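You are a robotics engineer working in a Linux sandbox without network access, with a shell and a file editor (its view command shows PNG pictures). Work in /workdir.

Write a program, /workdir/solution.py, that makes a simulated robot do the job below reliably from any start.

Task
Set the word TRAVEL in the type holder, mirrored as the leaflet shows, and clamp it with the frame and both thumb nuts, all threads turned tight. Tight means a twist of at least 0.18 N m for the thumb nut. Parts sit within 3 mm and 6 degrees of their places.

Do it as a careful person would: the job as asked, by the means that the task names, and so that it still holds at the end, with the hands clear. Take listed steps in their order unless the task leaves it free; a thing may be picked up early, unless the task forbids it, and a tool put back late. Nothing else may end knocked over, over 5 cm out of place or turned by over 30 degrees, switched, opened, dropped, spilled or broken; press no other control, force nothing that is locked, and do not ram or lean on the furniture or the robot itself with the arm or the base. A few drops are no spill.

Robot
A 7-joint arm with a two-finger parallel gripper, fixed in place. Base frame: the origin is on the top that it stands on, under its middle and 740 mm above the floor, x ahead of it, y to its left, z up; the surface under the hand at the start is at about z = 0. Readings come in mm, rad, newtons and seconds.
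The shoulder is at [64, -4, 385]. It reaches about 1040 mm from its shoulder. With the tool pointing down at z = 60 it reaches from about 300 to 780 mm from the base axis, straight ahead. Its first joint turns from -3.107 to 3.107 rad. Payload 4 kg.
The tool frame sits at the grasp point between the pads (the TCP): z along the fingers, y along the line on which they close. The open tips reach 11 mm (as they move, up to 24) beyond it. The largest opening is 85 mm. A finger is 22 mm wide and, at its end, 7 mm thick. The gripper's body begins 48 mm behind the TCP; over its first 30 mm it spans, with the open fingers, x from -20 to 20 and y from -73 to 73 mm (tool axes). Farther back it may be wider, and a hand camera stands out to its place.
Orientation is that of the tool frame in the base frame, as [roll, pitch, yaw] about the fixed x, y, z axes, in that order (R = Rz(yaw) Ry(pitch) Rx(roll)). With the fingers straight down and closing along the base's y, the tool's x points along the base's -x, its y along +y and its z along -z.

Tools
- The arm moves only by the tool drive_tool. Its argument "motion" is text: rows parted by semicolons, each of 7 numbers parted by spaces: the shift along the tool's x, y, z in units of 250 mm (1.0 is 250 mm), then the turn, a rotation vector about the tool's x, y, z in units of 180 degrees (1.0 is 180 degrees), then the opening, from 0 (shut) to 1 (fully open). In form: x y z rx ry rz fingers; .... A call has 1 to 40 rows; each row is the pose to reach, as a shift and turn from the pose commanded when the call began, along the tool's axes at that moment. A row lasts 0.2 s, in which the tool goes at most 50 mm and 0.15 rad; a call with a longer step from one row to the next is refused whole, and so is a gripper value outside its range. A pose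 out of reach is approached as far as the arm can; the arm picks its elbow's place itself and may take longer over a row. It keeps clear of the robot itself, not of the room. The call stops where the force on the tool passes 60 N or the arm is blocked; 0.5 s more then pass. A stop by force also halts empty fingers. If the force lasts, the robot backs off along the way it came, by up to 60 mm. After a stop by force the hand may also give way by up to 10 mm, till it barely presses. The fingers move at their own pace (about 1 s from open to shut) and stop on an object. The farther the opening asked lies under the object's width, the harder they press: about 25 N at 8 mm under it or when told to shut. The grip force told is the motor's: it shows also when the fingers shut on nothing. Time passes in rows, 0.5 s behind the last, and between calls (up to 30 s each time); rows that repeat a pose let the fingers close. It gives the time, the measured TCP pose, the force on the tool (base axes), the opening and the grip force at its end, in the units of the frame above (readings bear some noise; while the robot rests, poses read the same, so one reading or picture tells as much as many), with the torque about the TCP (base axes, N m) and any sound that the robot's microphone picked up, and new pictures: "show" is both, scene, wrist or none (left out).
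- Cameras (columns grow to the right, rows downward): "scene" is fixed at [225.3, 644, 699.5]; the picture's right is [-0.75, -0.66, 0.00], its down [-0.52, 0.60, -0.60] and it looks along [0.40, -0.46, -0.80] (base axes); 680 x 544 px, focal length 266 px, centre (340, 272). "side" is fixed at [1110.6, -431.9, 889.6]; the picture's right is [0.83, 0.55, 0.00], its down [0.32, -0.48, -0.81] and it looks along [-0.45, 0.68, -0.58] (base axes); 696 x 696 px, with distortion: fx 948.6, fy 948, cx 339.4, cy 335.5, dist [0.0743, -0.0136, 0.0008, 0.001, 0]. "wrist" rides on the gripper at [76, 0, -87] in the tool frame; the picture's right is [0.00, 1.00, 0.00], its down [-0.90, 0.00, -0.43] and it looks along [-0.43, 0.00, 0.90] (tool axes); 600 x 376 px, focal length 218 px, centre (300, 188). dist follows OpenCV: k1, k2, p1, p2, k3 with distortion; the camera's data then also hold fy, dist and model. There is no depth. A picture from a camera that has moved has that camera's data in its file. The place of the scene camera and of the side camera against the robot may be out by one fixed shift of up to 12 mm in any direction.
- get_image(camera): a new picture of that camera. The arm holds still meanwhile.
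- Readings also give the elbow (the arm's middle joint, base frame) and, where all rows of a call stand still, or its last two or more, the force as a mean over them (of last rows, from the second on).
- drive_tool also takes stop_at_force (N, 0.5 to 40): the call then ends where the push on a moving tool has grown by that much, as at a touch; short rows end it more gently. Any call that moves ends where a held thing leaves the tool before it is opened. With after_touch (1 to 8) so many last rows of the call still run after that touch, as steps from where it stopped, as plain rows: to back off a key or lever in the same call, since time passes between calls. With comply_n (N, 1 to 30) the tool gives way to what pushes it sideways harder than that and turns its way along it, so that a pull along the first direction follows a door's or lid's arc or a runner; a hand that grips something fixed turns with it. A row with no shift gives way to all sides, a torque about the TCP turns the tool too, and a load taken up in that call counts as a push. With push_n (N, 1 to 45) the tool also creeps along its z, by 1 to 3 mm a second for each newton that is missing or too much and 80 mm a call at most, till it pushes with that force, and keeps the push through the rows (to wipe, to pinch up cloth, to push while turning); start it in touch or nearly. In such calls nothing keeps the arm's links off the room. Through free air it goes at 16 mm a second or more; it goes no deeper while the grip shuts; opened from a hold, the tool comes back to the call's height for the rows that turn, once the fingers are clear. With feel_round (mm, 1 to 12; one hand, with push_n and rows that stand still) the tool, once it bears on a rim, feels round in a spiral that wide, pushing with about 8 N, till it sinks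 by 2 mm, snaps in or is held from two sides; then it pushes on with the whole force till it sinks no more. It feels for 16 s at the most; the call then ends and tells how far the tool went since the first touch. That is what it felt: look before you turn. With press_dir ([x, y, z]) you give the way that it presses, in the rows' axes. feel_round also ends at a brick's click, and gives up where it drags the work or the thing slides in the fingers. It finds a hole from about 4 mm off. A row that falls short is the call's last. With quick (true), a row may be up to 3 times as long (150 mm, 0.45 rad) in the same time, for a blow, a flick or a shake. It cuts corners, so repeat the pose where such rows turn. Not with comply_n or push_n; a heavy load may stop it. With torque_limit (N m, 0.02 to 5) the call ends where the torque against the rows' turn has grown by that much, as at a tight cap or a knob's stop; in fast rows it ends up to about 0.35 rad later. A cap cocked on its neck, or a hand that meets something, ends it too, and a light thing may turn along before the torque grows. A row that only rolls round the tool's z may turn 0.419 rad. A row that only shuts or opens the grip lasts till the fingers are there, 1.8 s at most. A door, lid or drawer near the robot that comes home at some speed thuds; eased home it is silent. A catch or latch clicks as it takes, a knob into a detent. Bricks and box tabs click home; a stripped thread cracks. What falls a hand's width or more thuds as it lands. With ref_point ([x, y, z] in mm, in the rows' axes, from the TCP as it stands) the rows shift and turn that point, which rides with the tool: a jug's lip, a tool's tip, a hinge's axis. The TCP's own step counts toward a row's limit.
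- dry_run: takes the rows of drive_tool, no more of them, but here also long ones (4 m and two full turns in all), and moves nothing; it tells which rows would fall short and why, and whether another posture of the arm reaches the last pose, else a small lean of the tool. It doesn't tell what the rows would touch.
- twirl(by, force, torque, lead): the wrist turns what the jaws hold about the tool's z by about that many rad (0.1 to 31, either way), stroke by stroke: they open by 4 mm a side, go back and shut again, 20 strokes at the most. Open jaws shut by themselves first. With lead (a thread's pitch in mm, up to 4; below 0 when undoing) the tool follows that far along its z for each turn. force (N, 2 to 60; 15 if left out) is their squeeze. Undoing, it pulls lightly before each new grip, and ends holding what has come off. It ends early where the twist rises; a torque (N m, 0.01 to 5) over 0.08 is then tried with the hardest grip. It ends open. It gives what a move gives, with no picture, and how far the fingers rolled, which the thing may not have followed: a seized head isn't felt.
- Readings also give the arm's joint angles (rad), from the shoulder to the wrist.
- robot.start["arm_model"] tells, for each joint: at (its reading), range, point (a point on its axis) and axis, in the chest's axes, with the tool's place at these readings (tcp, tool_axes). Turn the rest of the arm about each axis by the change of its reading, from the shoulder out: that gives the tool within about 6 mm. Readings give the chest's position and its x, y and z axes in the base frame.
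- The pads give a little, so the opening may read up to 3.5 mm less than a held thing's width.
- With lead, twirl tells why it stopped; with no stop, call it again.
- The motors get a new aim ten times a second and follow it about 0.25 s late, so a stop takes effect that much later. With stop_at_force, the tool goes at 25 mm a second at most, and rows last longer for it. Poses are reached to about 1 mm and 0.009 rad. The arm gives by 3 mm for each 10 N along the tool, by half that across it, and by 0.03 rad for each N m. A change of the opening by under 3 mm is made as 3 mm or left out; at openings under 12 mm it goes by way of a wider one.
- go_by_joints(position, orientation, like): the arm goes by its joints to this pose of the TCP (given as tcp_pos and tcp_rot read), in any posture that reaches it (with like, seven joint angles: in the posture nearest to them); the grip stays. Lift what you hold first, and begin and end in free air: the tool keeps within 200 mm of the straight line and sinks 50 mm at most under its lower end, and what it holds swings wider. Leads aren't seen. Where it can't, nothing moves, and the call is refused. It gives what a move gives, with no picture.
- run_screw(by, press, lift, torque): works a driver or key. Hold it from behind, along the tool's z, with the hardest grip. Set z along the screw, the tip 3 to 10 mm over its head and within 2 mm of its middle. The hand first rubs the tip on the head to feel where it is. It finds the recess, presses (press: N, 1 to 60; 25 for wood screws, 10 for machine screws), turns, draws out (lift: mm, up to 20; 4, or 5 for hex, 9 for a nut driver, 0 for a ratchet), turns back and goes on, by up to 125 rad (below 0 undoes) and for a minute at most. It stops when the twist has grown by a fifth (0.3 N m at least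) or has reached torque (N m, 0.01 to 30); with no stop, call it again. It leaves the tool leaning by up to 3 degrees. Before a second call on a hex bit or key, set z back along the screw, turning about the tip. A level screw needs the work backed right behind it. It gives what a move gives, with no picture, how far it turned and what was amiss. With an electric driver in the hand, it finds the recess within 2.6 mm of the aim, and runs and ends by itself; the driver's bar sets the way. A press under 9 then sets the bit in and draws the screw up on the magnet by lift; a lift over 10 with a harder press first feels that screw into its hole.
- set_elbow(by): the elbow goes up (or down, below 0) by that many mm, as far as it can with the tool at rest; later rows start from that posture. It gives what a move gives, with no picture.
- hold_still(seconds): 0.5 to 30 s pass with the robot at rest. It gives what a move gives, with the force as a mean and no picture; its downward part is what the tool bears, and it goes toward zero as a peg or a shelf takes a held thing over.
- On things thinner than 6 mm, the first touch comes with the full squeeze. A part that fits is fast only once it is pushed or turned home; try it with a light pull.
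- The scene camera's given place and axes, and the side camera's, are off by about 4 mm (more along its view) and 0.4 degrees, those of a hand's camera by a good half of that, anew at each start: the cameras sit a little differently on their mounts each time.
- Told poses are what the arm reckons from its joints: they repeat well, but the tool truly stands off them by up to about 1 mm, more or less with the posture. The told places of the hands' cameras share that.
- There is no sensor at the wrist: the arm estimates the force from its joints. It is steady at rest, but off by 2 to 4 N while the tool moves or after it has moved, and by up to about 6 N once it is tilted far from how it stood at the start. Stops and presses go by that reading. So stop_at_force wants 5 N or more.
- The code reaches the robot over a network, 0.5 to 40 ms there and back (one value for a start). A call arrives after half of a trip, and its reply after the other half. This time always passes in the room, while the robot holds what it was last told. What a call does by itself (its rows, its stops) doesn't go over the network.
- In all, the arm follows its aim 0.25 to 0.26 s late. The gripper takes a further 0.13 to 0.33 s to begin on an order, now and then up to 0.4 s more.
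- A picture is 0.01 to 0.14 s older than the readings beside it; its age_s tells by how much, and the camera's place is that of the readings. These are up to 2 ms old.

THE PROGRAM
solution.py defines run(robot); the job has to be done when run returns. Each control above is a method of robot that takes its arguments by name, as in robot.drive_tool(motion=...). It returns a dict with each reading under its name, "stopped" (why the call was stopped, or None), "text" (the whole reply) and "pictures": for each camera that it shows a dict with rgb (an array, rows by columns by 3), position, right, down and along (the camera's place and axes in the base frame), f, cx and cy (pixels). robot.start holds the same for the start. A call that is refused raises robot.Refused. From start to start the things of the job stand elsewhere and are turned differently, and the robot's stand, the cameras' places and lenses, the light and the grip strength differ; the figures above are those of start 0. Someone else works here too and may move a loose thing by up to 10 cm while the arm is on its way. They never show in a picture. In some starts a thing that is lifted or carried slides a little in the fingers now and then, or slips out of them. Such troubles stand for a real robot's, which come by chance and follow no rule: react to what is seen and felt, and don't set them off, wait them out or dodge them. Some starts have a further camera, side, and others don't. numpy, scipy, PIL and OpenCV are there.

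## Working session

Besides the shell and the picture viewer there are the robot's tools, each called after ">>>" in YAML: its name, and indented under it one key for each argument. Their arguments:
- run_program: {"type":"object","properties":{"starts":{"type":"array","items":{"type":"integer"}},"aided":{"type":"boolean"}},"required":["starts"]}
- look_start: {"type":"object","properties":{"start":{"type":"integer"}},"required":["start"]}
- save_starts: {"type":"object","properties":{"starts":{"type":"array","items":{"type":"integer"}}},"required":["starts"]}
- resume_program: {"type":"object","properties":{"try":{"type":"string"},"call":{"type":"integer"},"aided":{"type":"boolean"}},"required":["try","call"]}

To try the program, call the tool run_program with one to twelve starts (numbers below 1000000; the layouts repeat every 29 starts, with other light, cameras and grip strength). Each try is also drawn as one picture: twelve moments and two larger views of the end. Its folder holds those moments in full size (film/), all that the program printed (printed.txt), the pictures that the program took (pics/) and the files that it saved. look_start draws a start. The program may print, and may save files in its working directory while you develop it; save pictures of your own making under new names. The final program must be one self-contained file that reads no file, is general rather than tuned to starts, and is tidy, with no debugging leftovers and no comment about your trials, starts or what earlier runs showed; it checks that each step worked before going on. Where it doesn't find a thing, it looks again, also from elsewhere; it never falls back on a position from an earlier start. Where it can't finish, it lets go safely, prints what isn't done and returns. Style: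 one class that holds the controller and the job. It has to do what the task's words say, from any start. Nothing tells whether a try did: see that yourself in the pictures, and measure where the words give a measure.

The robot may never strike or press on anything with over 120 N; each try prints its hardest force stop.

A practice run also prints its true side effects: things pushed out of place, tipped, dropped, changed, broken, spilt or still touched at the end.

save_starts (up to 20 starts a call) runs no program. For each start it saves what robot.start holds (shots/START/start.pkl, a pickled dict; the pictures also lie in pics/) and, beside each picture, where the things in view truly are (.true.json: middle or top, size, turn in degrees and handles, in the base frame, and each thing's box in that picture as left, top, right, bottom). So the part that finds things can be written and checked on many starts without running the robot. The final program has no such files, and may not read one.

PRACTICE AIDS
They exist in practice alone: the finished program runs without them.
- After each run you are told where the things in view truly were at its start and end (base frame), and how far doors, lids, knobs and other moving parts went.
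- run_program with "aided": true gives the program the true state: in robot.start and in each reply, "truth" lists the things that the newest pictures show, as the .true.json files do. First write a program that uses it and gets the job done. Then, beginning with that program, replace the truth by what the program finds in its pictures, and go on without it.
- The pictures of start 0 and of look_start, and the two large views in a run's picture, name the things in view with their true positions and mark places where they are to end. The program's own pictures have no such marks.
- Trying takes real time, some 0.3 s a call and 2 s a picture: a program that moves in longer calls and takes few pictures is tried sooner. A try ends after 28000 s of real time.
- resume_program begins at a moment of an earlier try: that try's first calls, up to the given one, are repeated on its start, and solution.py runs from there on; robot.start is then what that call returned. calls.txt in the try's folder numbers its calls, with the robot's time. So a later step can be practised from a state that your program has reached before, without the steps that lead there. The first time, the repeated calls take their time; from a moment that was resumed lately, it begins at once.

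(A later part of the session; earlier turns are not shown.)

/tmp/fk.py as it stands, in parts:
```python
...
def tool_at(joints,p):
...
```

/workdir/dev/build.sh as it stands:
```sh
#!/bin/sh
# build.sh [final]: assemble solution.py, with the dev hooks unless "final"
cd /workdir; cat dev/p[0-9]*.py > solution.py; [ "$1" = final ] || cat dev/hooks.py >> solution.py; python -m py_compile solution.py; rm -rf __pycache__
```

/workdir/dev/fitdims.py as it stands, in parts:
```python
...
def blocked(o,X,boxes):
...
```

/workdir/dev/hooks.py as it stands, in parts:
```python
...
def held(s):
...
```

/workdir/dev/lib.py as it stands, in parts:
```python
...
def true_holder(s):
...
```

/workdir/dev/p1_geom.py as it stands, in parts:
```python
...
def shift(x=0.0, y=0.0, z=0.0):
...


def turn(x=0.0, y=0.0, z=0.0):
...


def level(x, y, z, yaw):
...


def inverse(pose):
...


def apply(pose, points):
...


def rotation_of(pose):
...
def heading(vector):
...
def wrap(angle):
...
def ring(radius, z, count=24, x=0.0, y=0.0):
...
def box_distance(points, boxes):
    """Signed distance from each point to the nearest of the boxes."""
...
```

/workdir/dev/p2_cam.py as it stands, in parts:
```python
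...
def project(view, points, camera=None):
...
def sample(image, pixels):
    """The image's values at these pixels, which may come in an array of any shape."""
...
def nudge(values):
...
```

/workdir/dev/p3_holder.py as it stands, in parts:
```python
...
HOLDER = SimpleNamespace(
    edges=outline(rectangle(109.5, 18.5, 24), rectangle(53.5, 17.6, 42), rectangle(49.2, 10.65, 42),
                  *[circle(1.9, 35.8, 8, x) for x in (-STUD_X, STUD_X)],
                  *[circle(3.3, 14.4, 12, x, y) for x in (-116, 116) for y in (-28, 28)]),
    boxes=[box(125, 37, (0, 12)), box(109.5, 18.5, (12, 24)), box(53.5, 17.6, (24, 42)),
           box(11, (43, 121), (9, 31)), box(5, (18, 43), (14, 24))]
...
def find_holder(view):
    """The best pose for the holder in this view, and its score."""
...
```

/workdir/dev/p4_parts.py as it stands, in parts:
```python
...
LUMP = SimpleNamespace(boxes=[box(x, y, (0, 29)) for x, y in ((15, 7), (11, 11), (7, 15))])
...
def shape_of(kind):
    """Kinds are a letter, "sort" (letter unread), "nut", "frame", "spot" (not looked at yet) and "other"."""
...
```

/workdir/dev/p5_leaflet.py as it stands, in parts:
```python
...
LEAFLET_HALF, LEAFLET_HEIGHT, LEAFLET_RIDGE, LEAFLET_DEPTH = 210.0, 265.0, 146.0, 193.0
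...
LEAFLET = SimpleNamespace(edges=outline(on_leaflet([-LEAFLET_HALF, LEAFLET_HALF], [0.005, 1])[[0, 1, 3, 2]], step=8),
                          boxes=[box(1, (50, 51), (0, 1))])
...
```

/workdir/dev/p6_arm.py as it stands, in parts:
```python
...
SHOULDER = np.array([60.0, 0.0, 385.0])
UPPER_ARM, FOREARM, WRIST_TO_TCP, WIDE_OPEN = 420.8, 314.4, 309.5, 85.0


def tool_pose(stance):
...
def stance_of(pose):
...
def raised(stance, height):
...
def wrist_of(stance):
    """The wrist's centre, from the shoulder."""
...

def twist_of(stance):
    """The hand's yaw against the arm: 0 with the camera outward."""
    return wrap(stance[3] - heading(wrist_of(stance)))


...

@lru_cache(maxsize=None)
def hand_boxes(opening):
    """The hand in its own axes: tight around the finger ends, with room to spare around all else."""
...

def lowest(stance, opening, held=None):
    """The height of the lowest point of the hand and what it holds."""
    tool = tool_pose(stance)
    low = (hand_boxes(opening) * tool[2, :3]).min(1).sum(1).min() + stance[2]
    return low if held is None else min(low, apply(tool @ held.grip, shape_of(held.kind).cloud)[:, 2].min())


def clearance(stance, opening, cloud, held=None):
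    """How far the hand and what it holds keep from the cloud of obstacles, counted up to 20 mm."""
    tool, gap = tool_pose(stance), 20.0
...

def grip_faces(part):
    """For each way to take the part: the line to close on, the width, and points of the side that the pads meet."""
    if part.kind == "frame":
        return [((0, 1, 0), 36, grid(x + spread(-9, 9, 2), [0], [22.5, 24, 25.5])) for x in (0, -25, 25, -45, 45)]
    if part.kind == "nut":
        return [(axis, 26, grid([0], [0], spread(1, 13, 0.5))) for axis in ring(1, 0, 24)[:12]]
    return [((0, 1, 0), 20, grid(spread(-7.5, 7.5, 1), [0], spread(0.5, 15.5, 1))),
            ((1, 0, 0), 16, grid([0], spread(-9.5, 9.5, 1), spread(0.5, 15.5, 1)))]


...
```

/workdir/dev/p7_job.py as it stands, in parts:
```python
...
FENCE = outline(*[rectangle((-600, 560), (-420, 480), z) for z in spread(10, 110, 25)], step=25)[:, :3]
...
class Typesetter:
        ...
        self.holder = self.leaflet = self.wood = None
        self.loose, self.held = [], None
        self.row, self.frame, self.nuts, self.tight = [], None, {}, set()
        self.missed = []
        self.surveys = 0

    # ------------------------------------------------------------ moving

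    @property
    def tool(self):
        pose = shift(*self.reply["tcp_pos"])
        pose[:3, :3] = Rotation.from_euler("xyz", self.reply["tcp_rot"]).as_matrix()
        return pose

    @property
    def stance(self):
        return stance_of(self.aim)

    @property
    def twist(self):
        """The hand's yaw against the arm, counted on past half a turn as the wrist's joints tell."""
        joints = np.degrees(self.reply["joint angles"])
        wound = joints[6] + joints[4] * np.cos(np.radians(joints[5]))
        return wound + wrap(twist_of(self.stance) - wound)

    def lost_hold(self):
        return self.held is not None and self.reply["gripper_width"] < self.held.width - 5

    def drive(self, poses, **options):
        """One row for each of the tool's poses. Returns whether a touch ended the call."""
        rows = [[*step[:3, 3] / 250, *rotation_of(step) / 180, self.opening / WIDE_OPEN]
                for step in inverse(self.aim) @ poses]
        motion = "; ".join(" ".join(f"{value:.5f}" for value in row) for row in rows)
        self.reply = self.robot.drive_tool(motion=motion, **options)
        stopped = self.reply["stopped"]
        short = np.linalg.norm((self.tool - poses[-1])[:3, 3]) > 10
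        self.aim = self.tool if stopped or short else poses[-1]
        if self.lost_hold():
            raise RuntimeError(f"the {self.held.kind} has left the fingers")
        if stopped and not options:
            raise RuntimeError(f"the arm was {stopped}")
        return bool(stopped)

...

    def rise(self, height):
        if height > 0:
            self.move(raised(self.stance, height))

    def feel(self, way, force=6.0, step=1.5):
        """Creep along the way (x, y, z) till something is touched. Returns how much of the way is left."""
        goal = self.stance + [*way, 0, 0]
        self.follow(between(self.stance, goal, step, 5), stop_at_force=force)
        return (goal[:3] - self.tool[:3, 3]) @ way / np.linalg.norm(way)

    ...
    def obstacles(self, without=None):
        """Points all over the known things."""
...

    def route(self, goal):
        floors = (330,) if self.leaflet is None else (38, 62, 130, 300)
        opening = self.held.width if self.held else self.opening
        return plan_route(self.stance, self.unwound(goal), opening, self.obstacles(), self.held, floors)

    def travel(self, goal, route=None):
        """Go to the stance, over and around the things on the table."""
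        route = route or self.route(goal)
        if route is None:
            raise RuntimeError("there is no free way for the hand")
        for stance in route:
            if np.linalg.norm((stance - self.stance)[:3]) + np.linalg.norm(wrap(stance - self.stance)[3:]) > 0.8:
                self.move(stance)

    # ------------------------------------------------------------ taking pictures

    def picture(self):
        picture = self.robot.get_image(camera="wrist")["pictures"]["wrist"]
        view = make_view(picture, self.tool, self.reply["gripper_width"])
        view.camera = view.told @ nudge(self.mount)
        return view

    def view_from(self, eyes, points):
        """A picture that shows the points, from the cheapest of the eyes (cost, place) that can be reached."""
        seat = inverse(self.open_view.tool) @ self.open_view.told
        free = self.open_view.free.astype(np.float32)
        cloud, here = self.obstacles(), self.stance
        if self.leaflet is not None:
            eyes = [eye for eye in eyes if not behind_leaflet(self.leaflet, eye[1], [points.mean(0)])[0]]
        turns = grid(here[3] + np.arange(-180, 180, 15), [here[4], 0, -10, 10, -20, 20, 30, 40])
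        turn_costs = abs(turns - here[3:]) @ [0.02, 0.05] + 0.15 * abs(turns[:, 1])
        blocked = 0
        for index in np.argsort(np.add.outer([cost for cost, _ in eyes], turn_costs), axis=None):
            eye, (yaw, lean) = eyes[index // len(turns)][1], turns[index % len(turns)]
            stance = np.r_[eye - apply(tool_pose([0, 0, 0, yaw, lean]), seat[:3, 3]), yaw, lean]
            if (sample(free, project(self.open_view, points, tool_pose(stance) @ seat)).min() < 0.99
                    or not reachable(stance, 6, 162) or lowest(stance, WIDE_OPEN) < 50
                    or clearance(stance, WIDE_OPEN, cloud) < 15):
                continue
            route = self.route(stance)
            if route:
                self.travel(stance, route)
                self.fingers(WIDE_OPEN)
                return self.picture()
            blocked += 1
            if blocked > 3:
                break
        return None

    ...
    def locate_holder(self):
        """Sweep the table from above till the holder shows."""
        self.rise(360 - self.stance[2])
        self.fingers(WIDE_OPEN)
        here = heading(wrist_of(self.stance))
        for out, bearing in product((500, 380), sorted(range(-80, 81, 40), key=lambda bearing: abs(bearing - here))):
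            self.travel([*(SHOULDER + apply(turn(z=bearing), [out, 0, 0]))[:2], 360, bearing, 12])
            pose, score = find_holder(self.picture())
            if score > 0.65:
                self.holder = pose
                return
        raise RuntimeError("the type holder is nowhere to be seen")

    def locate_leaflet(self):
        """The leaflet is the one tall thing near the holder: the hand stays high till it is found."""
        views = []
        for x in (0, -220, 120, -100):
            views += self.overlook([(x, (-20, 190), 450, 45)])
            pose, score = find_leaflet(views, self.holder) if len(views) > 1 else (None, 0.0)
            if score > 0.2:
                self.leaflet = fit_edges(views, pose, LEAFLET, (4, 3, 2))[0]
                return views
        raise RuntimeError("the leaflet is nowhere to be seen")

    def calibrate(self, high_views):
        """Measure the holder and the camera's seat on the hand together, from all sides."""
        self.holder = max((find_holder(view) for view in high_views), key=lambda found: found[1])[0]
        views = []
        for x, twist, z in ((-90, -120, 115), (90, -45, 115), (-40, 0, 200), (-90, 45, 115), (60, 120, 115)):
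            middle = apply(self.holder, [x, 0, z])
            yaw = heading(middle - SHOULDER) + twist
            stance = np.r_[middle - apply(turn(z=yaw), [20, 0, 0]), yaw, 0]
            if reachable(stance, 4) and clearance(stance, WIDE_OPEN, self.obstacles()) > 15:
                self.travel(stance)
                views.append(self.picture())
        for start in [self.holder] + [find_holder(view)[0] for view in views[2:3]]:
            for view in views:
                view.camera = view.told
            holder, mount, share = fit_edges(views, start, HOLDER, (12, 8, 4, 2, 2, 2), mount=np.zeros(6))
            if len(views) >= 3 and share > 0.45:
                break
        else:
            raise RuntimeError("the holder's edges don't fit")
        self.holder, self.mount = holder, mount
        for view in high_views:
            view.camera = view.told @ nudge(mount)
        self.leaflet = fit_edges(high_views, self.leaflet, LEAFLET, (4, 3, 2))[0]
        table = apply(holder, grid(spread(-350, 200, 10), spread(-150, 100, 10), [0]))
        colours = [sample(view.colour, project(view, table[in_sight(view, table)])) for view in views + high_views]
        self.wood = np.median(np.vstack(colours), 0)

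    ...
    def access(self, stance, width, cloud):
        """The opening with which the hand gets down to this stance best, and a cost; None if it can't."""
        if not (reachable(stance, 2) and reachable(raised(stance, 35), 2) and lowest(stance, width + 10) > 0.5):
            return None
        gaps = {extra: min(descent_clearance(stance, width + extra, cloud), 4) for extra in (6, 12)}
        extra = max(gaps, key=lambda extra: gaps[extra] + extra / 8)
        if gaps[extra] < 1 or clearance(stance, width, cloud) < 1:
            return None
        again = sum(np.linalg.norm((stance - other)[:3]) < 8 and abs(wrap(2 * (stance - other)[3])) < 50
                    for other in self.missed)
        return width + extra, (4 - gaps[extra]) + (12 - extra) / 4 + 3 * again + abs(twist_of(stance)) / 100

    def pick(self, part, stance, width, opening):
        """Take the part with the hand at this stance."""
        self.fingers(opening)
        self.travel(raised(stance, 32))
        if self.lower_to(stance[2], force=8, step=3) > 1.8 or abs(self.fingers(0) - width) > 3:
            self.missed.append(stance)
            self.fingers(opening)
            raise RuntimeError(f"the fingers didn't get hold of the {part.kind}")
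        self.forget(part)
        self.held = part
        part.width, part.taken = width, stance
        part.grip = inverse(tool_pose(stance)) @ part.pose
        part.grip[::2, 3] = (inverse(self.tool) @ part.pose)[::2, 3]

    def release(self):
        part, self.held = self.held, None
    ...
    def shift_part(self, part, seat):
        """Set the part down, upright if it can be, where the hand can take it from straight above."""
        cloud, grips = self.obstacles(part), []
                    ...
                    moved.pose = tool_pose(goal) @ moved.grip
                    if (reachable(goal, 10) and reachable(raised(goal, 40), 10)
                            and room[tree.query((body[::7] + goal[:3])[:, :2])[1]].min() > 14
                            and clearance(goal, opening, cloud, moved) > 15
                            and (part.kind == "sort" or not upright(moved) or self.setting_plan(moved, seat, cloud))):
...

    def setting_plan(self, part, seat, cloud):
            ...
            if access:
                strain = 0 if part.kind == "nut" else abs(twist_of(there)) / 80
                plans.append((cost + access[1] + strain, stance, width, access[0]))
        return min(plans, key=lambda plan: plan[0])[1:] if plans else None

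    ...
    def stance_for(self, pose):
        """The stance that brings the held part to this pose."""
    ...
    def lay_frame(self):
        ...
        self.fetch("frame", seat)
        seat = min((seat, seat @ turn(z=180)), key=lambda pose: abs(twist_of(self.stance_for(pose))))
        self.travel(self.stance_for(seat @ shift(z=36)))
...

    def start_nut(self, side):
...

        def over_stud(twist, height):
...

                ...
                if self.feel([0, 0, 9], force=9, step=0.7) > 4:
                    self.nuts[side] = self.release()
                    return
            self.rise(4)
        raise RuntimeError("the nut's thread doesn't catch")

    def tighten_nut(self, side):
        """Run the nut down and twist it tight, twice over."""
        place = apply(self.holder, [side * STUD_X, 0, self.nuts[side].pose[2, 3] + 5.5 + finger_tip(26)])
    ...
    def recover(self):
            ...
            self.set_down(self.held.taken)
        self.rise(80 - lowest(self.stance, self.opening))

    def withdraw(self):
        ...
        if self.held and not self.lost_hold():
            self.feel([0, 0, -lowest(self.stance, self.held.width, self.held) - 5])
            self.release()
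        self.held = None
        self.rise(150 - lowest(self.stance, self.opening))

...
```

```bash
cd /workdir && cp dev/p6_arm.py dev/old_p6.txt && cp dev/p7_job.py dev/old_p7b.txt && python - <<'E'
import re
p=open('dev/p6_arm.py').read()
a=p.index('def twist_of'); b=p.index('@lru_cache(maxsize=None)\ndef hand_boxes')
p=p[:a]+'''def tool_at(joints):
    """The tool's pose at these joint angles."""
    q1, q2, q3, q4, q5, q6, q7 = joints
    elbow = level(*SHOULDER, q1) @ turn(y=q2) @ level(0, -11.8, 0, -q3) @ shift(0, 13, UPPER_ARM)
    return elbow @ turn(y=q4) @ level(0, 0, FOREARM, -q5) @ turn(y=q6) @ level(0, 0, WRIST_TO_TCP, 180 - q7)


def posture(stance):
    """The joint angles for this stance with the elbow straight up. The last is 0 with the camera outward."""
    wrist = wrist_of(stance)
    bend = np.arccos(np.clip((wrist @ wrist - UPPER_ARM ** 2 - FOREARM ** 2) / (2 * UPPER_ARM * FOREARM), -1, 1))
    q1, q4 = heading(wrist), np.degrees(bend)
    q2 = heading([wrist[2], np.hypot(*wrist[:2])]) - heading([UPPER_ARM / FOREARM + np.cos(bend), np.sin(bend)])
    hand = turn(y=-q2 - q4) @ turn(z=-q1) @ tool_pose(stance)
    q5 = -wrap(2 * heading(hand[:2, 2])) / 2 if np.hypot(*hand[:2, 2]) > 0.05 else 0.0
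    hand = turn(z=q5) @ hand
    q6 = heading([hand[2, 2], hand[0, 2]])
    return np.array([q1, q2, 0, q4, q5, q6, wrap(180 - heading((turn(y=-q6) @ hand)[:2, 0]))])


def reachable(stance, margin=0.0):
    """Whether the arm takes this stance with its joints that far within their limits."""
    wrist = wrist_of(stance)
    if not 250 + margin < np.linalg.norm(wrist) < 728 - margin or np.hypot(*wrist[:2]) < 170:
        return False
    return (abs(posture(stance)[5:]) < [112 - margin, MOST_TWIST - 2 * margin]).all()


def strain(stance):
    """How far the wrist is wound at this stance."""
    return abs(posture(stance)[[4, 6]]).sum()


'''+p[b:]
a=p.index('def lowest'); b=p.index('def grip_faces')
p=p[:a]+'''def lowest(tool, opening, held=None):
    """The height of the lowest point of the hand and what it holds."""
    low = (hand_boxes(opening) * tool[2, :3]).min(1).sum(1).min() + tool[2, 3]
    return low if held is None else min(low, apply(tool @ held.grip, shape_of(held.kind).cloud)[:, 2].min())


def clearance(tool, opening, cloud, held=None):
    """How far the hand and what it holds keep from the cloud of obstacles, counted up to 20 mm."""
    gap = 20.0
    bodies = [(tool, hand_boxes(opening))] + ([] if held is None else [(tool @ held.grip, shape_of(held.kind).boxes)])
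    for pose, boxes in bodies:
        points = apply(inverse(pose), cloud)
        points = points[((points > np.min(boxes, (0, 1)) - gap) & (points < np.max(boxes, (0, 1)) + gap)).all(1)]
        gap = min(gap, box_distance(points, boxes).min()) if len(points) else gap
    return gap


def descent_clearance(tool, opening, cloud):
    return min(clearance(shift(z=height) @ tool, opening, cloud) for height in (0, 12, 24))


def between(a, b, most):
    """Evenly spaced points from a (left out) to b, no more than that far apart in any one of their numbers."""
    return np.linspace(a, b, int(np.ceil(max(1, *abs(b - a) / most))) + 1)[1:]


def plan_route(start, joints, goal, opening, cloud, held, floor):
    """A way by the joints from the start stance to above the goal: up and across, by a detour if need be.

    Returns the postures to pass and the stance at their end, or None if all ways are blocked.
    """
    @lru_cache(maxsize=None)
    def free(a, b, floor):
        postures = between(np.array(a), np.array(b), [1.2] * 4 + [2.5, 2.5, 6])
        return all(lowest(tool, opening, held) > floor and clearance(tool, opening, cloud, held) > 6
                   for tool in map(tool_at, (*postures[2::5], *postures)))

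    def above(end, height):
        return raised(end, max(0.0, floor + height - lowest(tool_pose(end), opening, held)))

    def lifted(height):
        there = posture(above(start, height))
        there[6] = np.clip(joints[6] + wrap(there[6] - joints[6]), -MOST_TWIST, MOST_TWIST)
        return there if above(start, height)[2] > start[2] + 2 else joints

    ground_floor = min(floor, lowest(tool_pose(start), opening, held) - 5)
    detours = [None] + [offset for size in (60, 130, 220) for offset in ring(size, 0, 8)]
    for heights in ((10, 35, 65), (10, 35, 65, 105, 170, 280)):
        for detour, (first, last) in product(detours, sorted(product(heights, repeat=2), key=sum)):
            a, b = above(start, first), above(goal, last)
            ways = [[lifted(first), posture(b)]] if reachable(b) else []
            if ways and detour is not None:
                middle = np.r_[(a + b)[:3] / 2 + detour, 0, 0]
                ways = [[ways[0][0], np.r_[posture(middle)[:6], twist], ways[0][1]]
                        for twist in (np.mean(ways[0], 0)[6], ways[0][0][6], ways[0][1][6])
                        if 170 < np.hypot(*wrist_of(middle)[:2]) and np.linalg.norm(wrist_of(middle)) < 720]
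            for way in ways:
                way = [tuple(point) for point in way]
                if (free(tuple(joints), way[0], ground_floor) and all(free(p, q, floor) for p, q in zip(way, way[1:]))
                        and all(clearance(tool_pose(stance), opening, cloud, held) > 2 for stance in between(b, goal, 15))):
                    return np.array(way), b
    return None


'''+p[b:]
p=p.replace('''UPPER_ARM, FOREARM, WRIST_TO_TCP, WIDE_OPEN = 420.8, 314.4, 309.5, 85.0
''','''UPPER_ARM, FOREARM, WRIST_TO_TCP, WIDE_OPEN = 420.8, 314.4, 309.5, 85.0
MOST_TWIST = 172.0
''')
open('dev/p6_arm.py','w').write(p)

j=open('dev/p7_job.py').read()
a=j.index('    @property\n    def twist'); b=j.index('    def lost_hold')
j=j[:a]+'''    @property
    def joints(self):
        return np.degrees(self.reply["joint angles"])

    @property
    def height(self):
        """Of the lowest point of the hand and what it holds."""
        return lowest(self.aim, self.held.width if self.held else self.opening, self.held)

'''+j[b:]
a=j.index('    def drive('); b=j.index('    def rise(')
j=j[:a]+'''    def take_reply(self, reply, aim, touch_wanted=False):
        """Note how a move toward the aim ended. Returns whether it was stopped."""
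        self.reply, stopped = reply, reply["stopped"]
        self.aim = self.tool if stopped or np.linalg.norm((self.tool - aim)[:3, 3]) > 10 else aim
        if self.lost_hold():
            raise RuntimeError(f"the {self.held.kind} has left the fingers")
        if stopped and not touch_wanted:
            raise RuntimeError(f"the arm was {stopped}")
        return bool(stopped)

    def drive(self, poses, **options):
        """One row for each of the tool's poses. Returns whether a touch ended the call."""
        rows = [[*step[:3, 3] / 250, *rotation_of(step) / 180, self.opening / WIDE_OPEN]
                for step in inverse(self.aim) @ poses]
        motion = "; ".join(" ".join(f"{value:.5f}" for value in row) for row in rows)
        return self.take_reply(self.robot.drive_tool(motion=motion, **options), poses[-1], bool(options))

    def swing(self, pose, joints):
        """Go to the pose by the joints, which end near these angles."""
        angles = Rotation.from_matrix(pose[:3, :3]).as_euler("xyz")
        self.take_reply(self.robot.go_by_joints(position=pose[:3, 3].tolist(), orientation=angles.tolist(),
                                                like=np.radians(joints).tolist()), pose)

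    def follow(self, stances, **options):
        """Pass through the stances, a few at a call. Returns whether a touch ended the way."""
        poses = [tool_pose(stance) for stance in stances]
        calls = [poses[first:first + 24] for first in range(0, len(poses), 24)]
        return any(self.drive(rows + rows[-1:], **options) for rows in calls)

    def offset_to(self, goal, stance):
        return np.r_[(goal - stance)[:3], wrap(goal - stance)[3:]]

    def move(self, goal):
        """Go straight to a stance nearby, through free air."""
        for limit in (1.2, 1.2, 4.0):
            here = self.stance
            self.follow(between(here, here + self.offset_to(goal, here), [15 if self.held else 25] * 3 + [5, 5]))
            if abs(self.offset_to(goal, stance_of(self.tool))).max() < limit:
                error = inverse(self.aim) @ self.tool
                self.aim = self.aim @ nudge(0.3 * np.r_[error[:3, 3], rotation_of(error)])
                return
            self.aim = self.tool
        raise RuntimeError("the arm fell short of its aim")

'''+j[b:]
j=j.replace("self.follow(between(self.stance, goal, step, 5), stop_at_force=force)","self.follow(between(self.stance, goal, step), stop_at_force=force)")
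a=j.index('    def route('); b=j.index('    # ------------------------------------------------------------ taking pictures')
j=j[:a]+'''    def route(self, goal):
        opening = self.held.width if self.held else self.opening
        floor = 300 if self.leaflet is None else 35
        return plan_route(self.stance, self.joints, goal, opening, self.obstacles(), self.held, floor)

    def travel(self, goal, route=None):
        """Go to the stance, over and around the things on the table."""
        route = route or self.route(goal)
        if route is None:
            raise RuntimeError("there is no free way for the hand")
        postures, end = route
        passes = [joints for a, b in zip([self.joints, *postures], postures) if abs(b - a).max() > 0.3
                  for joints in between(a, b, [45] * 6 + [360])]
        for joints in passes[:-1]:
            self.swing(tool_at(joints), joints)
        self.swing(tool_pose(end), postures[-1])
        if abs(self.offset_to(goal, stance_of(self.tool))).max() > 2:
            self.move(goal)

'''+j[b:]
j=j.replace('''        turn_costs = abs(turns - here[3:]) @ [0.02, 0.05] + 0.15 * abs(turns[:, 1])
''','''        twists = wrap(turns[:, 0] - heading(points.mean(0) - SHOULDER))
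        turn_costs = 0.02 * abs(twists - self.joints[6]) + 0.05 * abs(turns[:, 1] - here[4]) + 0.15 * abs(turns[:, 1])
''')
j=j.replace('''            if (sample(free, project(self.open_view, points, tool_pose(stance) @ seat)).min() < 0.99
                    or not reachable(stance, 6, 162) or lowest(stance, WIDE_OPEN) < 50
                    or clearance(stance, WIDE_OPEN, cloud) < 15):
''','''            tool = tool_pose(stance)
            if (sample(free, project(self.open_view, points, tool @ seat)).min() < 0.99 or not reachable(stance, 8)
                    or lowest(tool, WIDE_OPEN) < 50 or clearance(tool, WIDE_OPEN, cloud) < 15):
''')
j=j.replace("self.travel([*(SHOULDER + apply(turn(z=bearing), [out, 0, 0]))[:2], 360, bearing, 12])","self.travel(np.r_[(SHOULDER + apply(turn(z=bearing), [out, 0, 0]))[:2], 360, bearing, 12])")
j=j.replace('''        self.holder = max((find_holder(view) for view in high_views), key=lambda found: found[1])[0]
        views = []
''','''        views = []
''')
j=j.replace("if reachable(stance, 4) and clearance(stance, WIDE_OPEN, self.obstacles()) > 15:","if reachable(stance, 4) and clearance(tool_pose(stance), WIDE_OPEN, self.obstacles()) > 15:")
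j=j.replace('''        if not (reachable(stance, 2) and reachable(raised(stance, 35), 2) and lowest(stance, width + 10) > 0.5):
            return None
        gaps = {extra: min(descent_clearance(stance, width + extra, cloud), 4) for extra in (6, 12)}
        extra = max(gaps, key=lambda extra: gaps[extra] + extra / 8)
        if gaps[extra] < 1 or clearance(stance, width, cloud) < 1:
''','''        tool = tool_pose(stance)
        if not (reachable(stance, 2) and reachable(raised(stance, 45), 2) and lowest(tool, width + 10) > 0.5):
            return None
        gaps = {extra: min(descent_clearance(tool, width + extra, cloud), 4) for extra in (6, 12)}
        extra = max(gaps, key=lambda extra: gaps[extra] + extra / 8)
        if gaps[extra] < 1 or clearance(tool, width, cloud) < 1:
''')
j=j.replace("3 * again + abs(twist_of(stance)) / 100","3 * again + strain(stance) / 100")
j=j.replace('''        part.grip[::2, 3] = (inverse(self.tool) @ part.pose)[::2, 3]
''','''        part.grip[::2, 3] = (inverse(self.tool) @ part.pose)[::2, 3]
        self.rise(42)
''')
j=j.replace("and clearance(goal, opening, cloud, moved) > 15","and clearance(tool_pose(goal), opening, cloud, moved) > 15")
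j=j.replace("reachable(raised(goal, 40), 10)","reachable(raised(goal, 45), 10)")
j=j.replace('''                strain = 0 if part.kind == "nut" else abs(twist_of(there)) / 80
                plans.append((cost + access[1] + strain, stance, width, access[0]))
''','''                cost += access[1] + (0 if part.kind == "nut" else strain(there) / 80)
                plans.append((cost, stance, width, access[0]))
''')
j=j.replace("key=lambda pose: abs(twist_of(self.stance_for(pose))))","key=lambda pose: strain(self.stance_for(pose)))")
j=j.replace('''                    self.nuts[side] = self.release()
                    return
            self.rise(4)
''','''                    self.nuts[side] = self.release()
                    return
                self.rise(20)
                self.travel(over_stud(140, 20))
            else:
                self.rise(4)
''')
j=j.replace("self.rise(80 - lowest(self.stance, self.opening))","self.rise(80 - self.height)")
j=j.replace("self.feel([0, 0, -lowest(self.stance, self.held.width, self.held) - 5])","self.feel([0, 0, -self.height - 5])")
j=j.replace("self.rise(150 - lowest(self.stance, self.opening))","self.rise(150 - self.height)")
open('dev/p7_job.py','w').write(j)
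E
grep -n "twist_of\|unwound\|lowest(\|clearance(" dev/p7_job.py; sh dev/build.sh
```

```text
50:        return lowest(self.aim, self.held.width if self.held else self.opening, self.held)
168:                    or lowest(tool, WIDE_OPEN) < 50 or clearance(tool, WIDE_OPEN, cloud) < 15):
239:            if reachable(stance, 4) and clearance(tool_pose(stance), WIDE_OPEN, self.obstacles()) > 15:
454:        if not (reachable(stance, 2) and reachable(raised(stance, 45), 2) and lowest(tool, width + 10) > 0.5):
456:        gaps = {extra: min(descent_clearance(tool, width + extra, cloud), 4) for extra in (6, 12)}
458:        if gaps[extra] < 1 or clearance(tool, width, cloud) < 1:
529:                            and clearance(tool_pose(goal), opening, cloud, moved) > 15
```

```bash
cd /workdir && sed -i 's/        self.rise(42)/        self.rise(45)/' dev/p7_job.py && sh dev/build.sh && cat > /tmp/t.py <<'E'
exec(open('/workdir/dev/lib.py').read())
rng=np.random.default_rng(0); errs=[]; t=time.time(); n=0
for _ in range(3000):
    r=rng.uniform(250,800); b=rng.uniform(-100,100)
    s=np.r_[(SHOULDER+apply(turn(z=b),[r,0,0]))[:2],rng.uniform(30,400),rng.uniform(-180,180),rng.choice([0,0,rng.uniform(-45,55)])]
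    if reachable(s):
        E=inverse(tool_pose(s))@tool_at(posture(s)); errs.append([np.linalg.norm(E[:3,3]),np.linalg.norm(rotation_of(E))])
errs=np.array(errs); print(len(errs),np.percentile(errs,[50,90,99,100],axis=0),time.time()-t)
import layouts
for s in (0,1,5,17,43,28):
    T,H=true_holder(s); lf=[x for x in T if x['name']=='leaflet'][0]
    L=level(*lf['centre'][:2],0,lf['yaw'])@shift(y=-LEAFLET_DEPTH/2)
    cloud=[apply(H,HOLDER.cloud),apply(H,FENCE),apply(L,LEAFLET.cloud)]+[apply(shift(*x['centre'][:2]),LUMP.cloud) for x in T if 'sort' in x['name'] or 'nut' in x['name']]
    cloud=np.vstack(cloud); S=[]
    while len(S)<60:
        st=np.r_[apply(H,[rng.uniform(-430,320),rng.uniform(-200,240),rng.choice([65,110,250])]),rng.uniform(-180,180),rng.choice([0,0,0,rng.uniform(-45,55)])]
        if reachable(st,4) and clearance(tool_pose(st),40,cloud)>10 and lowest(tool_pose(st),40)>35: S.append(st)
    ts=[];bad=0;legs=[];dur=[]
    for a,b in zip(S,S[1:]):
        t=time.time(); r=plan_route(a,posture(a),b,40,cloud,None,35); ts.append(time.time()-t)
        if r is None: bad+=1; print('  none',apply(inverse(H),a[:3]).round(),a[3:].round(),apply(inverse(H),b[:3]).round(),b[3:].round(),round(ts[-1],1))
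        else: legs.append(len(r[0])); dur.append(abs(np.diff([posture(a),*r[0]],axis=0)).max(1).sum()/20)
    print(s,'bad',bad,'time',np.percentile(ts,[50,90,100]).round(2),'legs',Counter(legs),'dur',np.mean(dur).round(1))
E
python /tmp/t.py
```

```text
2298 [[1.2  0.  ]
 [1.2  0.  ]
 [1.2  0.  ]
 [1.2  0.05]] 1.0005476474761963Traceback (most recent call last):
  File "/tmp/t.py", line 11, in <module>
    T,H=true_holder(s); lf=[x for x in T if x['name']=='leaflet'][0]
                           ~~~~~~~~~~~~~~~~~~~~~~~~~~~~~~~~~~~~~~^^^
IndexError: list index out of range
```

```bash
cd /workdir && sed -i "s/T,H=true_holder(s); lf=\[x for x in T if x\['name'\]=='leaflet'\]\[0\]/T,H=true_holder(s); lf=[x for x in T if x['name']=='leaflet']/; s/    L=level(\*lf\['centre'\].*/    L=level(*lf[0]['centre'][:2],0,lf[0]['yaw'])@shift(y=-LEAFLET_DEPTH\/2) if lf else H@shift(-40,160)/" /tmp/t.py && python /tmp/t.py
```

```text
2298 [[1.2  0.  ]
 [1.2  0.  ]
 [1.2  0.  ]
 [1.2  0.05]] 1.0114200115203857
0 bad 0 time [0.02 0.04 0.07] legs Counter({2: 58, 3: 1}) dur 6.7
1 bad 0 time [0.03 0.04 0.07] legs Counter({2: 59}) dur 5.7
5 bad 0 time [0.03 0.07 0.27] legs Counter({2: 56, 3: 3}) dur 5.7
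17 bad 0 time [0.02 0.04 0.06] legs Counter({2: 59}) dur 5.2
43 bad 0 time [0.02 0.04 0.05] legs Counter({2: 59}) dur 6.3
28 bad 0 time [0.02 0.04 0.06] legs Counter({2: 59}) dur 6.2
```

>>> run_program:
  starts: [1,5,17,43]
  aided: true

```text
start 1: the program ran to its end; ended at 1157 s after 396 calls; force stops 0; side effects: none; picture: runs/019_start1/film.png
truly, at the start (base frame, mm): letter t sort middle [382.0, -415.0, 12.0], turned -76.0 degrees; letter r sort middle [445.0, -47.0, 12.0], turned 71.0 degrees; letter a sort middle [291.0, -244.0, 12.0], turned 40.0 degrees; letter v sort middle [586.0, -205.0, 12.0], turned -123.0 degrees; letter e sort middle [466.0, -397.0, 8.0], turned 76.0 degrees; letter l sort middle [638.0, -247.0, 12.0], turned -114.0 degrees; clamp frame middle [702.0, -104.0, 13.0], turned 46.0 degrees; thumb nut middle [560.0, -246.0, 7.0], turned 75.0 degrees; thumb nut middle [525.0, 9.0, 7.0], turned 114.0 degrees; letter f sort middle [432.0, -207.0, 18.0], turned 45.0 degrees; letter k sort middle [511.0, -286.0, 18.0], turned 45.0 degrees; type board middle [435.0, -244.0, 5.0], turned 45.0 degrees; leaflet middle [354.0, 53.0, 133.0], turned 47.0 degrees; knobbed cover middle [191.0, -283.0, 9.0], turned -135.0 degrees
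truly, at the end (base frame, mm): letter t sort middle [598.0, -45.0, 42.0], turned 45.0 degrees; letter r sort middle [587.0, -57.0, 42.0], turned 45.0 degrees; letter a sort middle [575.0, -68.0, 42.0], turned 45.0 degrees; letter v sort middle [564.0, -80.0, 42.0], turned 45.0 degrees; letter e sort middle [553.0, -91.0, 42.0], turned 45.0 degrees; letter l sort middle [541.0, -103.0, 42.0], turned 45.0 degrees; clamp frame middle [570.0, -74.0, 37.0], turned -135.0 degrees; thumb nut middle [502.0, -141.0, 36.0], turned -156.0 degrees; thumb nut middle [636.0, -7.0, 36.0], turned -161.0 degrees; letter f sort middle [432.0, -207.0, 18.0], turned 45.0 degrees; leaflet middle [354.0, 53.0, 133.0], turned 47.0 degrees; type board middle [435.0, -244.0, 5.0], turned 45.0 degrees; letter k sort middle [511.0, -286.0, 18.0], turned 45.0 degrees; knobbed cover middle [191.0, -283.0, 9.0], turned -135.0 degrees
Trouble with the step 'set the A': the fingers didn't get hold of the A.
The word is set and clamped.
cpu 34 t 1157 calls 396 pics 110 arm 143

start 5: the program ran to its end; ended at 491 s after 266 calls; force stops 0; side effects: none; picture: runs/019_start5/film.png
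truly, at the start (base frame, mm): letter t sort middle [215.0, 450.0, 18.0], turned -30.0 degrees; letter r sort middle [203.0, 239.0, 12.0], turned -109.0 degrees; letter a sort middle [395.0, 431.0, 12.0], turned -161.0 degrees; letter v sort middle [275.0, 566.0, 12.0], turned 113.0 degrees; letter e sort middle [65.0, 480.0, 12.0], turned 104.0 degrees; letter l sort middle [444.0, 380.0, 12.0], turned -53.0 degrees; clamp frame middle [542.0, 519.0, 13.0], turned 14.0 degrees; thumb nut middle [664.0, 617.0, 7.0], turned -36.0 degrees; thumb nut middle [372.0, 603.0, 7.0], turned 166.0 degrees; letter f sort middle [255.0, 394.0, 18.0], turned 45.0 degrees; letter k sort middle [334.0, 315.0, 18.0], turned 45.0 degrees; type board middle [258.0, 357.0, 5.0], turned 45.0 degrees; leaflet middle [200.0, 703.0, 133.0], turned 39.0 degrees; knobbed cover middle [14.0, 318.0, 9.0], turned -135.0 degrees
truly, at the end (base frame, mm): letter t sort middle [421.0, 556.0, 42.0], turned 45.0 degrees; letter r sort middle [410.0, 544.0, 42.0], turned 45.0 degrees; letter a sort middle [399.0, 533.0, 42.0], turned 45.0 degrees; letter v sort middle [387.0, 521.0, 42.0], turned 45.0 degrees; letter e sort middle [65.0, 480.0, 12.0], turned 104.0 degrees; letter l sort middle [444.0, 380.0, 12.0], turned -53.0 degrees; clamp frame middle [526.0, 477.0, 13.0], turned 15.0 degrees; thumb nut middle [664.0, 617.0, 7.0], turned -36.0 degrees; thumb nut middle [372.0, 603.0, 7.0], turned 166.0 degrees; leaflet middle [200.0, 703.0, 133.0], turned 39.0 degrees; letter f sort middle [255.0, 394.0, 18.0], turned 45.0 degrees; type board middle [258.0, 357.0, 5.0], turned 45.0 degrees; letter k sort middle [334.0, 315.0, 18.0], turned 45.0 degrees
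Trouble with the step 'set the E': it found no way there; nothing moved.
Trouble with the step 'set the E': it found no way there; nothing moved.
Trouble with the step 'set the E': it found no way there; nothing moved.
Trouble with the step 'set the E': it found no way there; nothing moved.
Trouble with the step 'set the E': it found no way there; nothing moved.
Trouble with the step 'set the E': it found no way there; nothing moved.
Trouble with the step 'set the E': it found no way there; nothing moved.
Trouble with the step 'set the E': it found no way there; nothing moved.
Not done: set the E, set the L, lay the frame on, start the first nut, tighten the first nut, start the second nut, tighten the second nut.
cpu 54 t 491 calls 266 pics 79 arm 202

start 17: the program ran to its end; ended at 1736 s after 745 calls; force stops 0; side effects: none; picture: runs/019_start17/film.png
truly, at the start (base frame, mm): letter t sort middle [664.0, -237.0, 12.0], turned 7.0 degrees; letter r sort middle [368.0, -177.0, 8.0], turned -163.0 degrees; letter a sort middle [503.0, 39.0, 12.0], turned -19.0 degrees; letter v sort middle [592.0, -162.0, 12.0], turned -129.0 degrees; letter e sort middle [501.0, -52.0, 12.0], turned -112.0 degrees; letter l sort middle [543.0, -337.0, 8.0], turned 125.0 degrees; clamp frame middle [751.0, -78.0, 13.0], turned 44.0 degrees; thumb nut middle [854.0, 169.0, 7.0], turned -25.0 degrees; thumb nut middle [850.0, 67.0, 7.0], turned 159.0 degrees; letter k sort middle [554.0, -237.0, 18.0], turned 40.0 degrees; type board middle [482.0, -187.0, 5.0], turned 40.0 degrees; letter f sort middle [482.0, -151.0, 18.0], turned 40.0 degrees; knobbed cover middle [262.0, -212.0, 9.0], turned -135.0 degrees
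truly, at the end (base frame, mm): letter t sort middle [669.0, 25.0, 42.0], turned 45.0 degrees; letter r sort middle [658.0, 14.0, 42.0], turned 45.0 degrees; letter a sort middle [646.0, 3.0, 42.0], turned 45.0 degrees; letter v sort middle [635.0, -9.0, 42.0], turned 45.0 degrees; letter e sort middle [624.0, -20.0, 42.0], turned 45.0 degrees; letter l sort middle [612.0, -31.0, 42.0], turned 45.0 degrees; clamp frame middle [641.0, -3.0, 37.0], turned 45.0 degrees; thumb nut middle [573.0, -71.0, 36.0], turned 67.0 degrees; thumb nut middle [707.0, 64.0, 36.0], turned -105.0 degrees; letter f sort middle [482.0, -151.0, 18.0], turned 40.0 degrees; leaflet middle [394.0, 128.0, 133.0], turned 49.0 degrees; type board middle [482.0, -187.0, 5.0], turned 40.0 degrees; letter k sort middle [554.0, -237.0, 18.0], turned 40.0 degrees; knobbed cover middle [262.0, -212.0, 9.0], turned -135.0 degrees
Trouble with the step 'set the R': the sort has left the fingers.
Trouble with the step 'recover': the arm was stopped in row 3: the held thing left the tool; the commanded pose is now the measured one.
Trouble with the step 'set the R': it found no way there; nothing moved.
Trouble with the step 'start the second nut': the nut sits badly in the fingers.
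The word is set and clamped.
cpu 151 t 1736 calls 745 pics 215 arm 130

start 43: the program ran to its end; ended at 1302 s after 408 calls; force stops 0; side effects: none; picture: runs/019_start43/film.png
truly, at the start (base frame, mm): letter t sort middle [366.0, -238.0, 12.0], turned 140.0 degrees; letter r sort middle [448.0, -55.0, 12.0], turned 0.0 degrees; letter a sort middle [585.0, -199.0, 12.0], turned 102.0 degrees; letter v sort middle [477.0, -330.0, 10.0], turned 135.0 degrees; letter e sort middle [552.0, -162.0, 12.0], turned -125.0 degrees; letter l sort middle [627.0, -114.0, 12.0], turned 59.0 degrees; clamp frame middle [689.0, -170.0, 13.0], turned 44.0 degrees; thumb nut middle [804.0, -2.0, 7.0], turned 58.0 degrees; thumb nut middle [769.0, 40.0, 7.0], turned -163.0 degrees; leaflet middle [408.0, 156.0, 133.0], turned 38.0 degrees; letter f sort middle [467.0, -172.0, 18.0], turned 45.0 degrees
truly, at the end (base frame, mm): letter t sort middle [634.0, -10.0, 42.0], turned 45.0 degrees; letter r sort middle [622.0, -21.0, 42.0], turned 45.0 degrees; letter a sort middle [611.0, -33.0, 42.0], turned 45.0 degrees; letter v sort middle [599.0, -44.0, 42.0], turned 45.0 degrees; letter e sort middle [588.0, -56.0, 42.0], turned 45.0 degrees; letter l sort middle [576.0, -67.0, 42.0], turned 45.0 degrees; clamp frame middle [605.0, -39.0, 37.0], turned 45.0 degrees; thumb nut middle [537.0, -106.0, 36.0], turned 155.0 degrees; thumb nut middle [672.0, 28.0, 36.0], turned -31.0 degrees; letter k sort middle [547.0, -251.0, 18.0], turned 45.0 degrees; letter f sort middle [467.0, -172.0, 18.0], turned 45.0 degrees; type board middle [470.0, -209.0, 5.0], turned 45.0 degrees; leaflet middle [408.0, 156.0, 133.0], turned 38.0 degrees
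Trouble with the step 'set the L': the fingers didn't get hold of the L.
The word is set and clamped.
cpu 35 t 1302 calls 408 pics 111 arm 148
```

```bash
cd /workdir
grep -n "set_sort\|!!\|STOP\|shift_part\|pick" runs/019_start5/log.txt | cut -c1-200 | sed -n 1,40p; tail -5 runs/019_start5/calls.txt | cut -c1-300; grep -n -i "refus\|no way" runs/019_start5/calls.txt | head -3 | cut -c1-400
```

```text
6:set_sort [] t=38 call=19 pic=8
26:    pick [<T [-180.3, 70.6, 6.0] -75.3>, [210.6, 452.1, 39.8, -30.4, 0.0], 20, 32] t=83 call=61 pic=29
39:set_sort [] t=126 call=78 pic=32
45:    shift_part [<R [-337.5, -70.5, 0.0] -154.1>, <(4, 4)>] t=132 call=83 pic=34
46:      pick [<R [-337.5, -70.5, 0.0] -154.1>, [203.7, 238.4, 30.3, 70.8, 0.0], 20, 32] t=137 call=87 pic=36
58:    pick [<R [-228.2, -35.2, 6.0] -139.0>, [256.6, 346.0, 39.8, 265.9, 0.0], 20, 32] t=167 call=103 pic=38
71:set_sort [] t=213 call=121 pic=41
77:    pick [<A [-65.2, -69.5, 0.0] 153.7>, [401.0, 433.2, 33.8, 198.6, 0.0], 20, 32] t=217 call=125 pic=43
90:set_sort [] t=269 call=143 pic=46
96:    pick [<V [-55.6, 111.1, 0.0] 67.7>, [277.2, 560.9, 33.8, 112.6, 0.0], 20, 32] t=272 call=147 pic=48
109:set_sort [] t=308 call=165 pic=51
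115:      !! examine: it found no way there; nothing moved
116:    !! find: it found no way there; nothing moved
117:  !! fetch: it found no way there; nothing moved
118:!! set_sort: it found no way there; nothing moved
122:set_sort [] t=331 call=179 pic=55
126:      !! examine: it found no way there; nothing moved
127:    !! find: it found no way there; nothing moved
128:  !! fetch: it found no way there; nothing moved
129:!! set_sort: it found no way there; nothing moved
133:set_sort [] t=345 call=190 pic=58
142:      !! examine: it found no way there; nothing moved
143:    !! find: it found no way there; nothing moved
144:  !! fetch: it found no way there; nothing moved
145:!! set_sort: it found no way there; nothing moved
149:set_sort [] t=393 call=221 pic=69
153:      !! examine: it found no way there; nothing moved
154:    !! find: it found no way there; nothing moved
155:  !! fetch: it found no way there; nothing moved
156:!! set_sort: it found no way there; nothing moved
160:set_sort [] t=416 call=230 pic=71
164:      !! examine: it found no way there; nothing moved
165:    !! find: it found no way there; nothing moved
166:  !! fetch: it found no way there; nothing moved
167:!! set_sort: it found no way there; nothing moved
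171:set_sort [] t=434 call=239 pic=73
175:      !! examine: it found no way there; nothing moved
176:    !! find: it found no way there; nothing moved
177:  !! fetch: it found no way there; nothing moved
178:!! set_sort: it found no way there; nothing moved
254 487.2 s go_by_joints
255 487.2 s get_image
256 489.0 s go_by_joints
257 489.0 s get_image
258 490.6 s drive_tool
```

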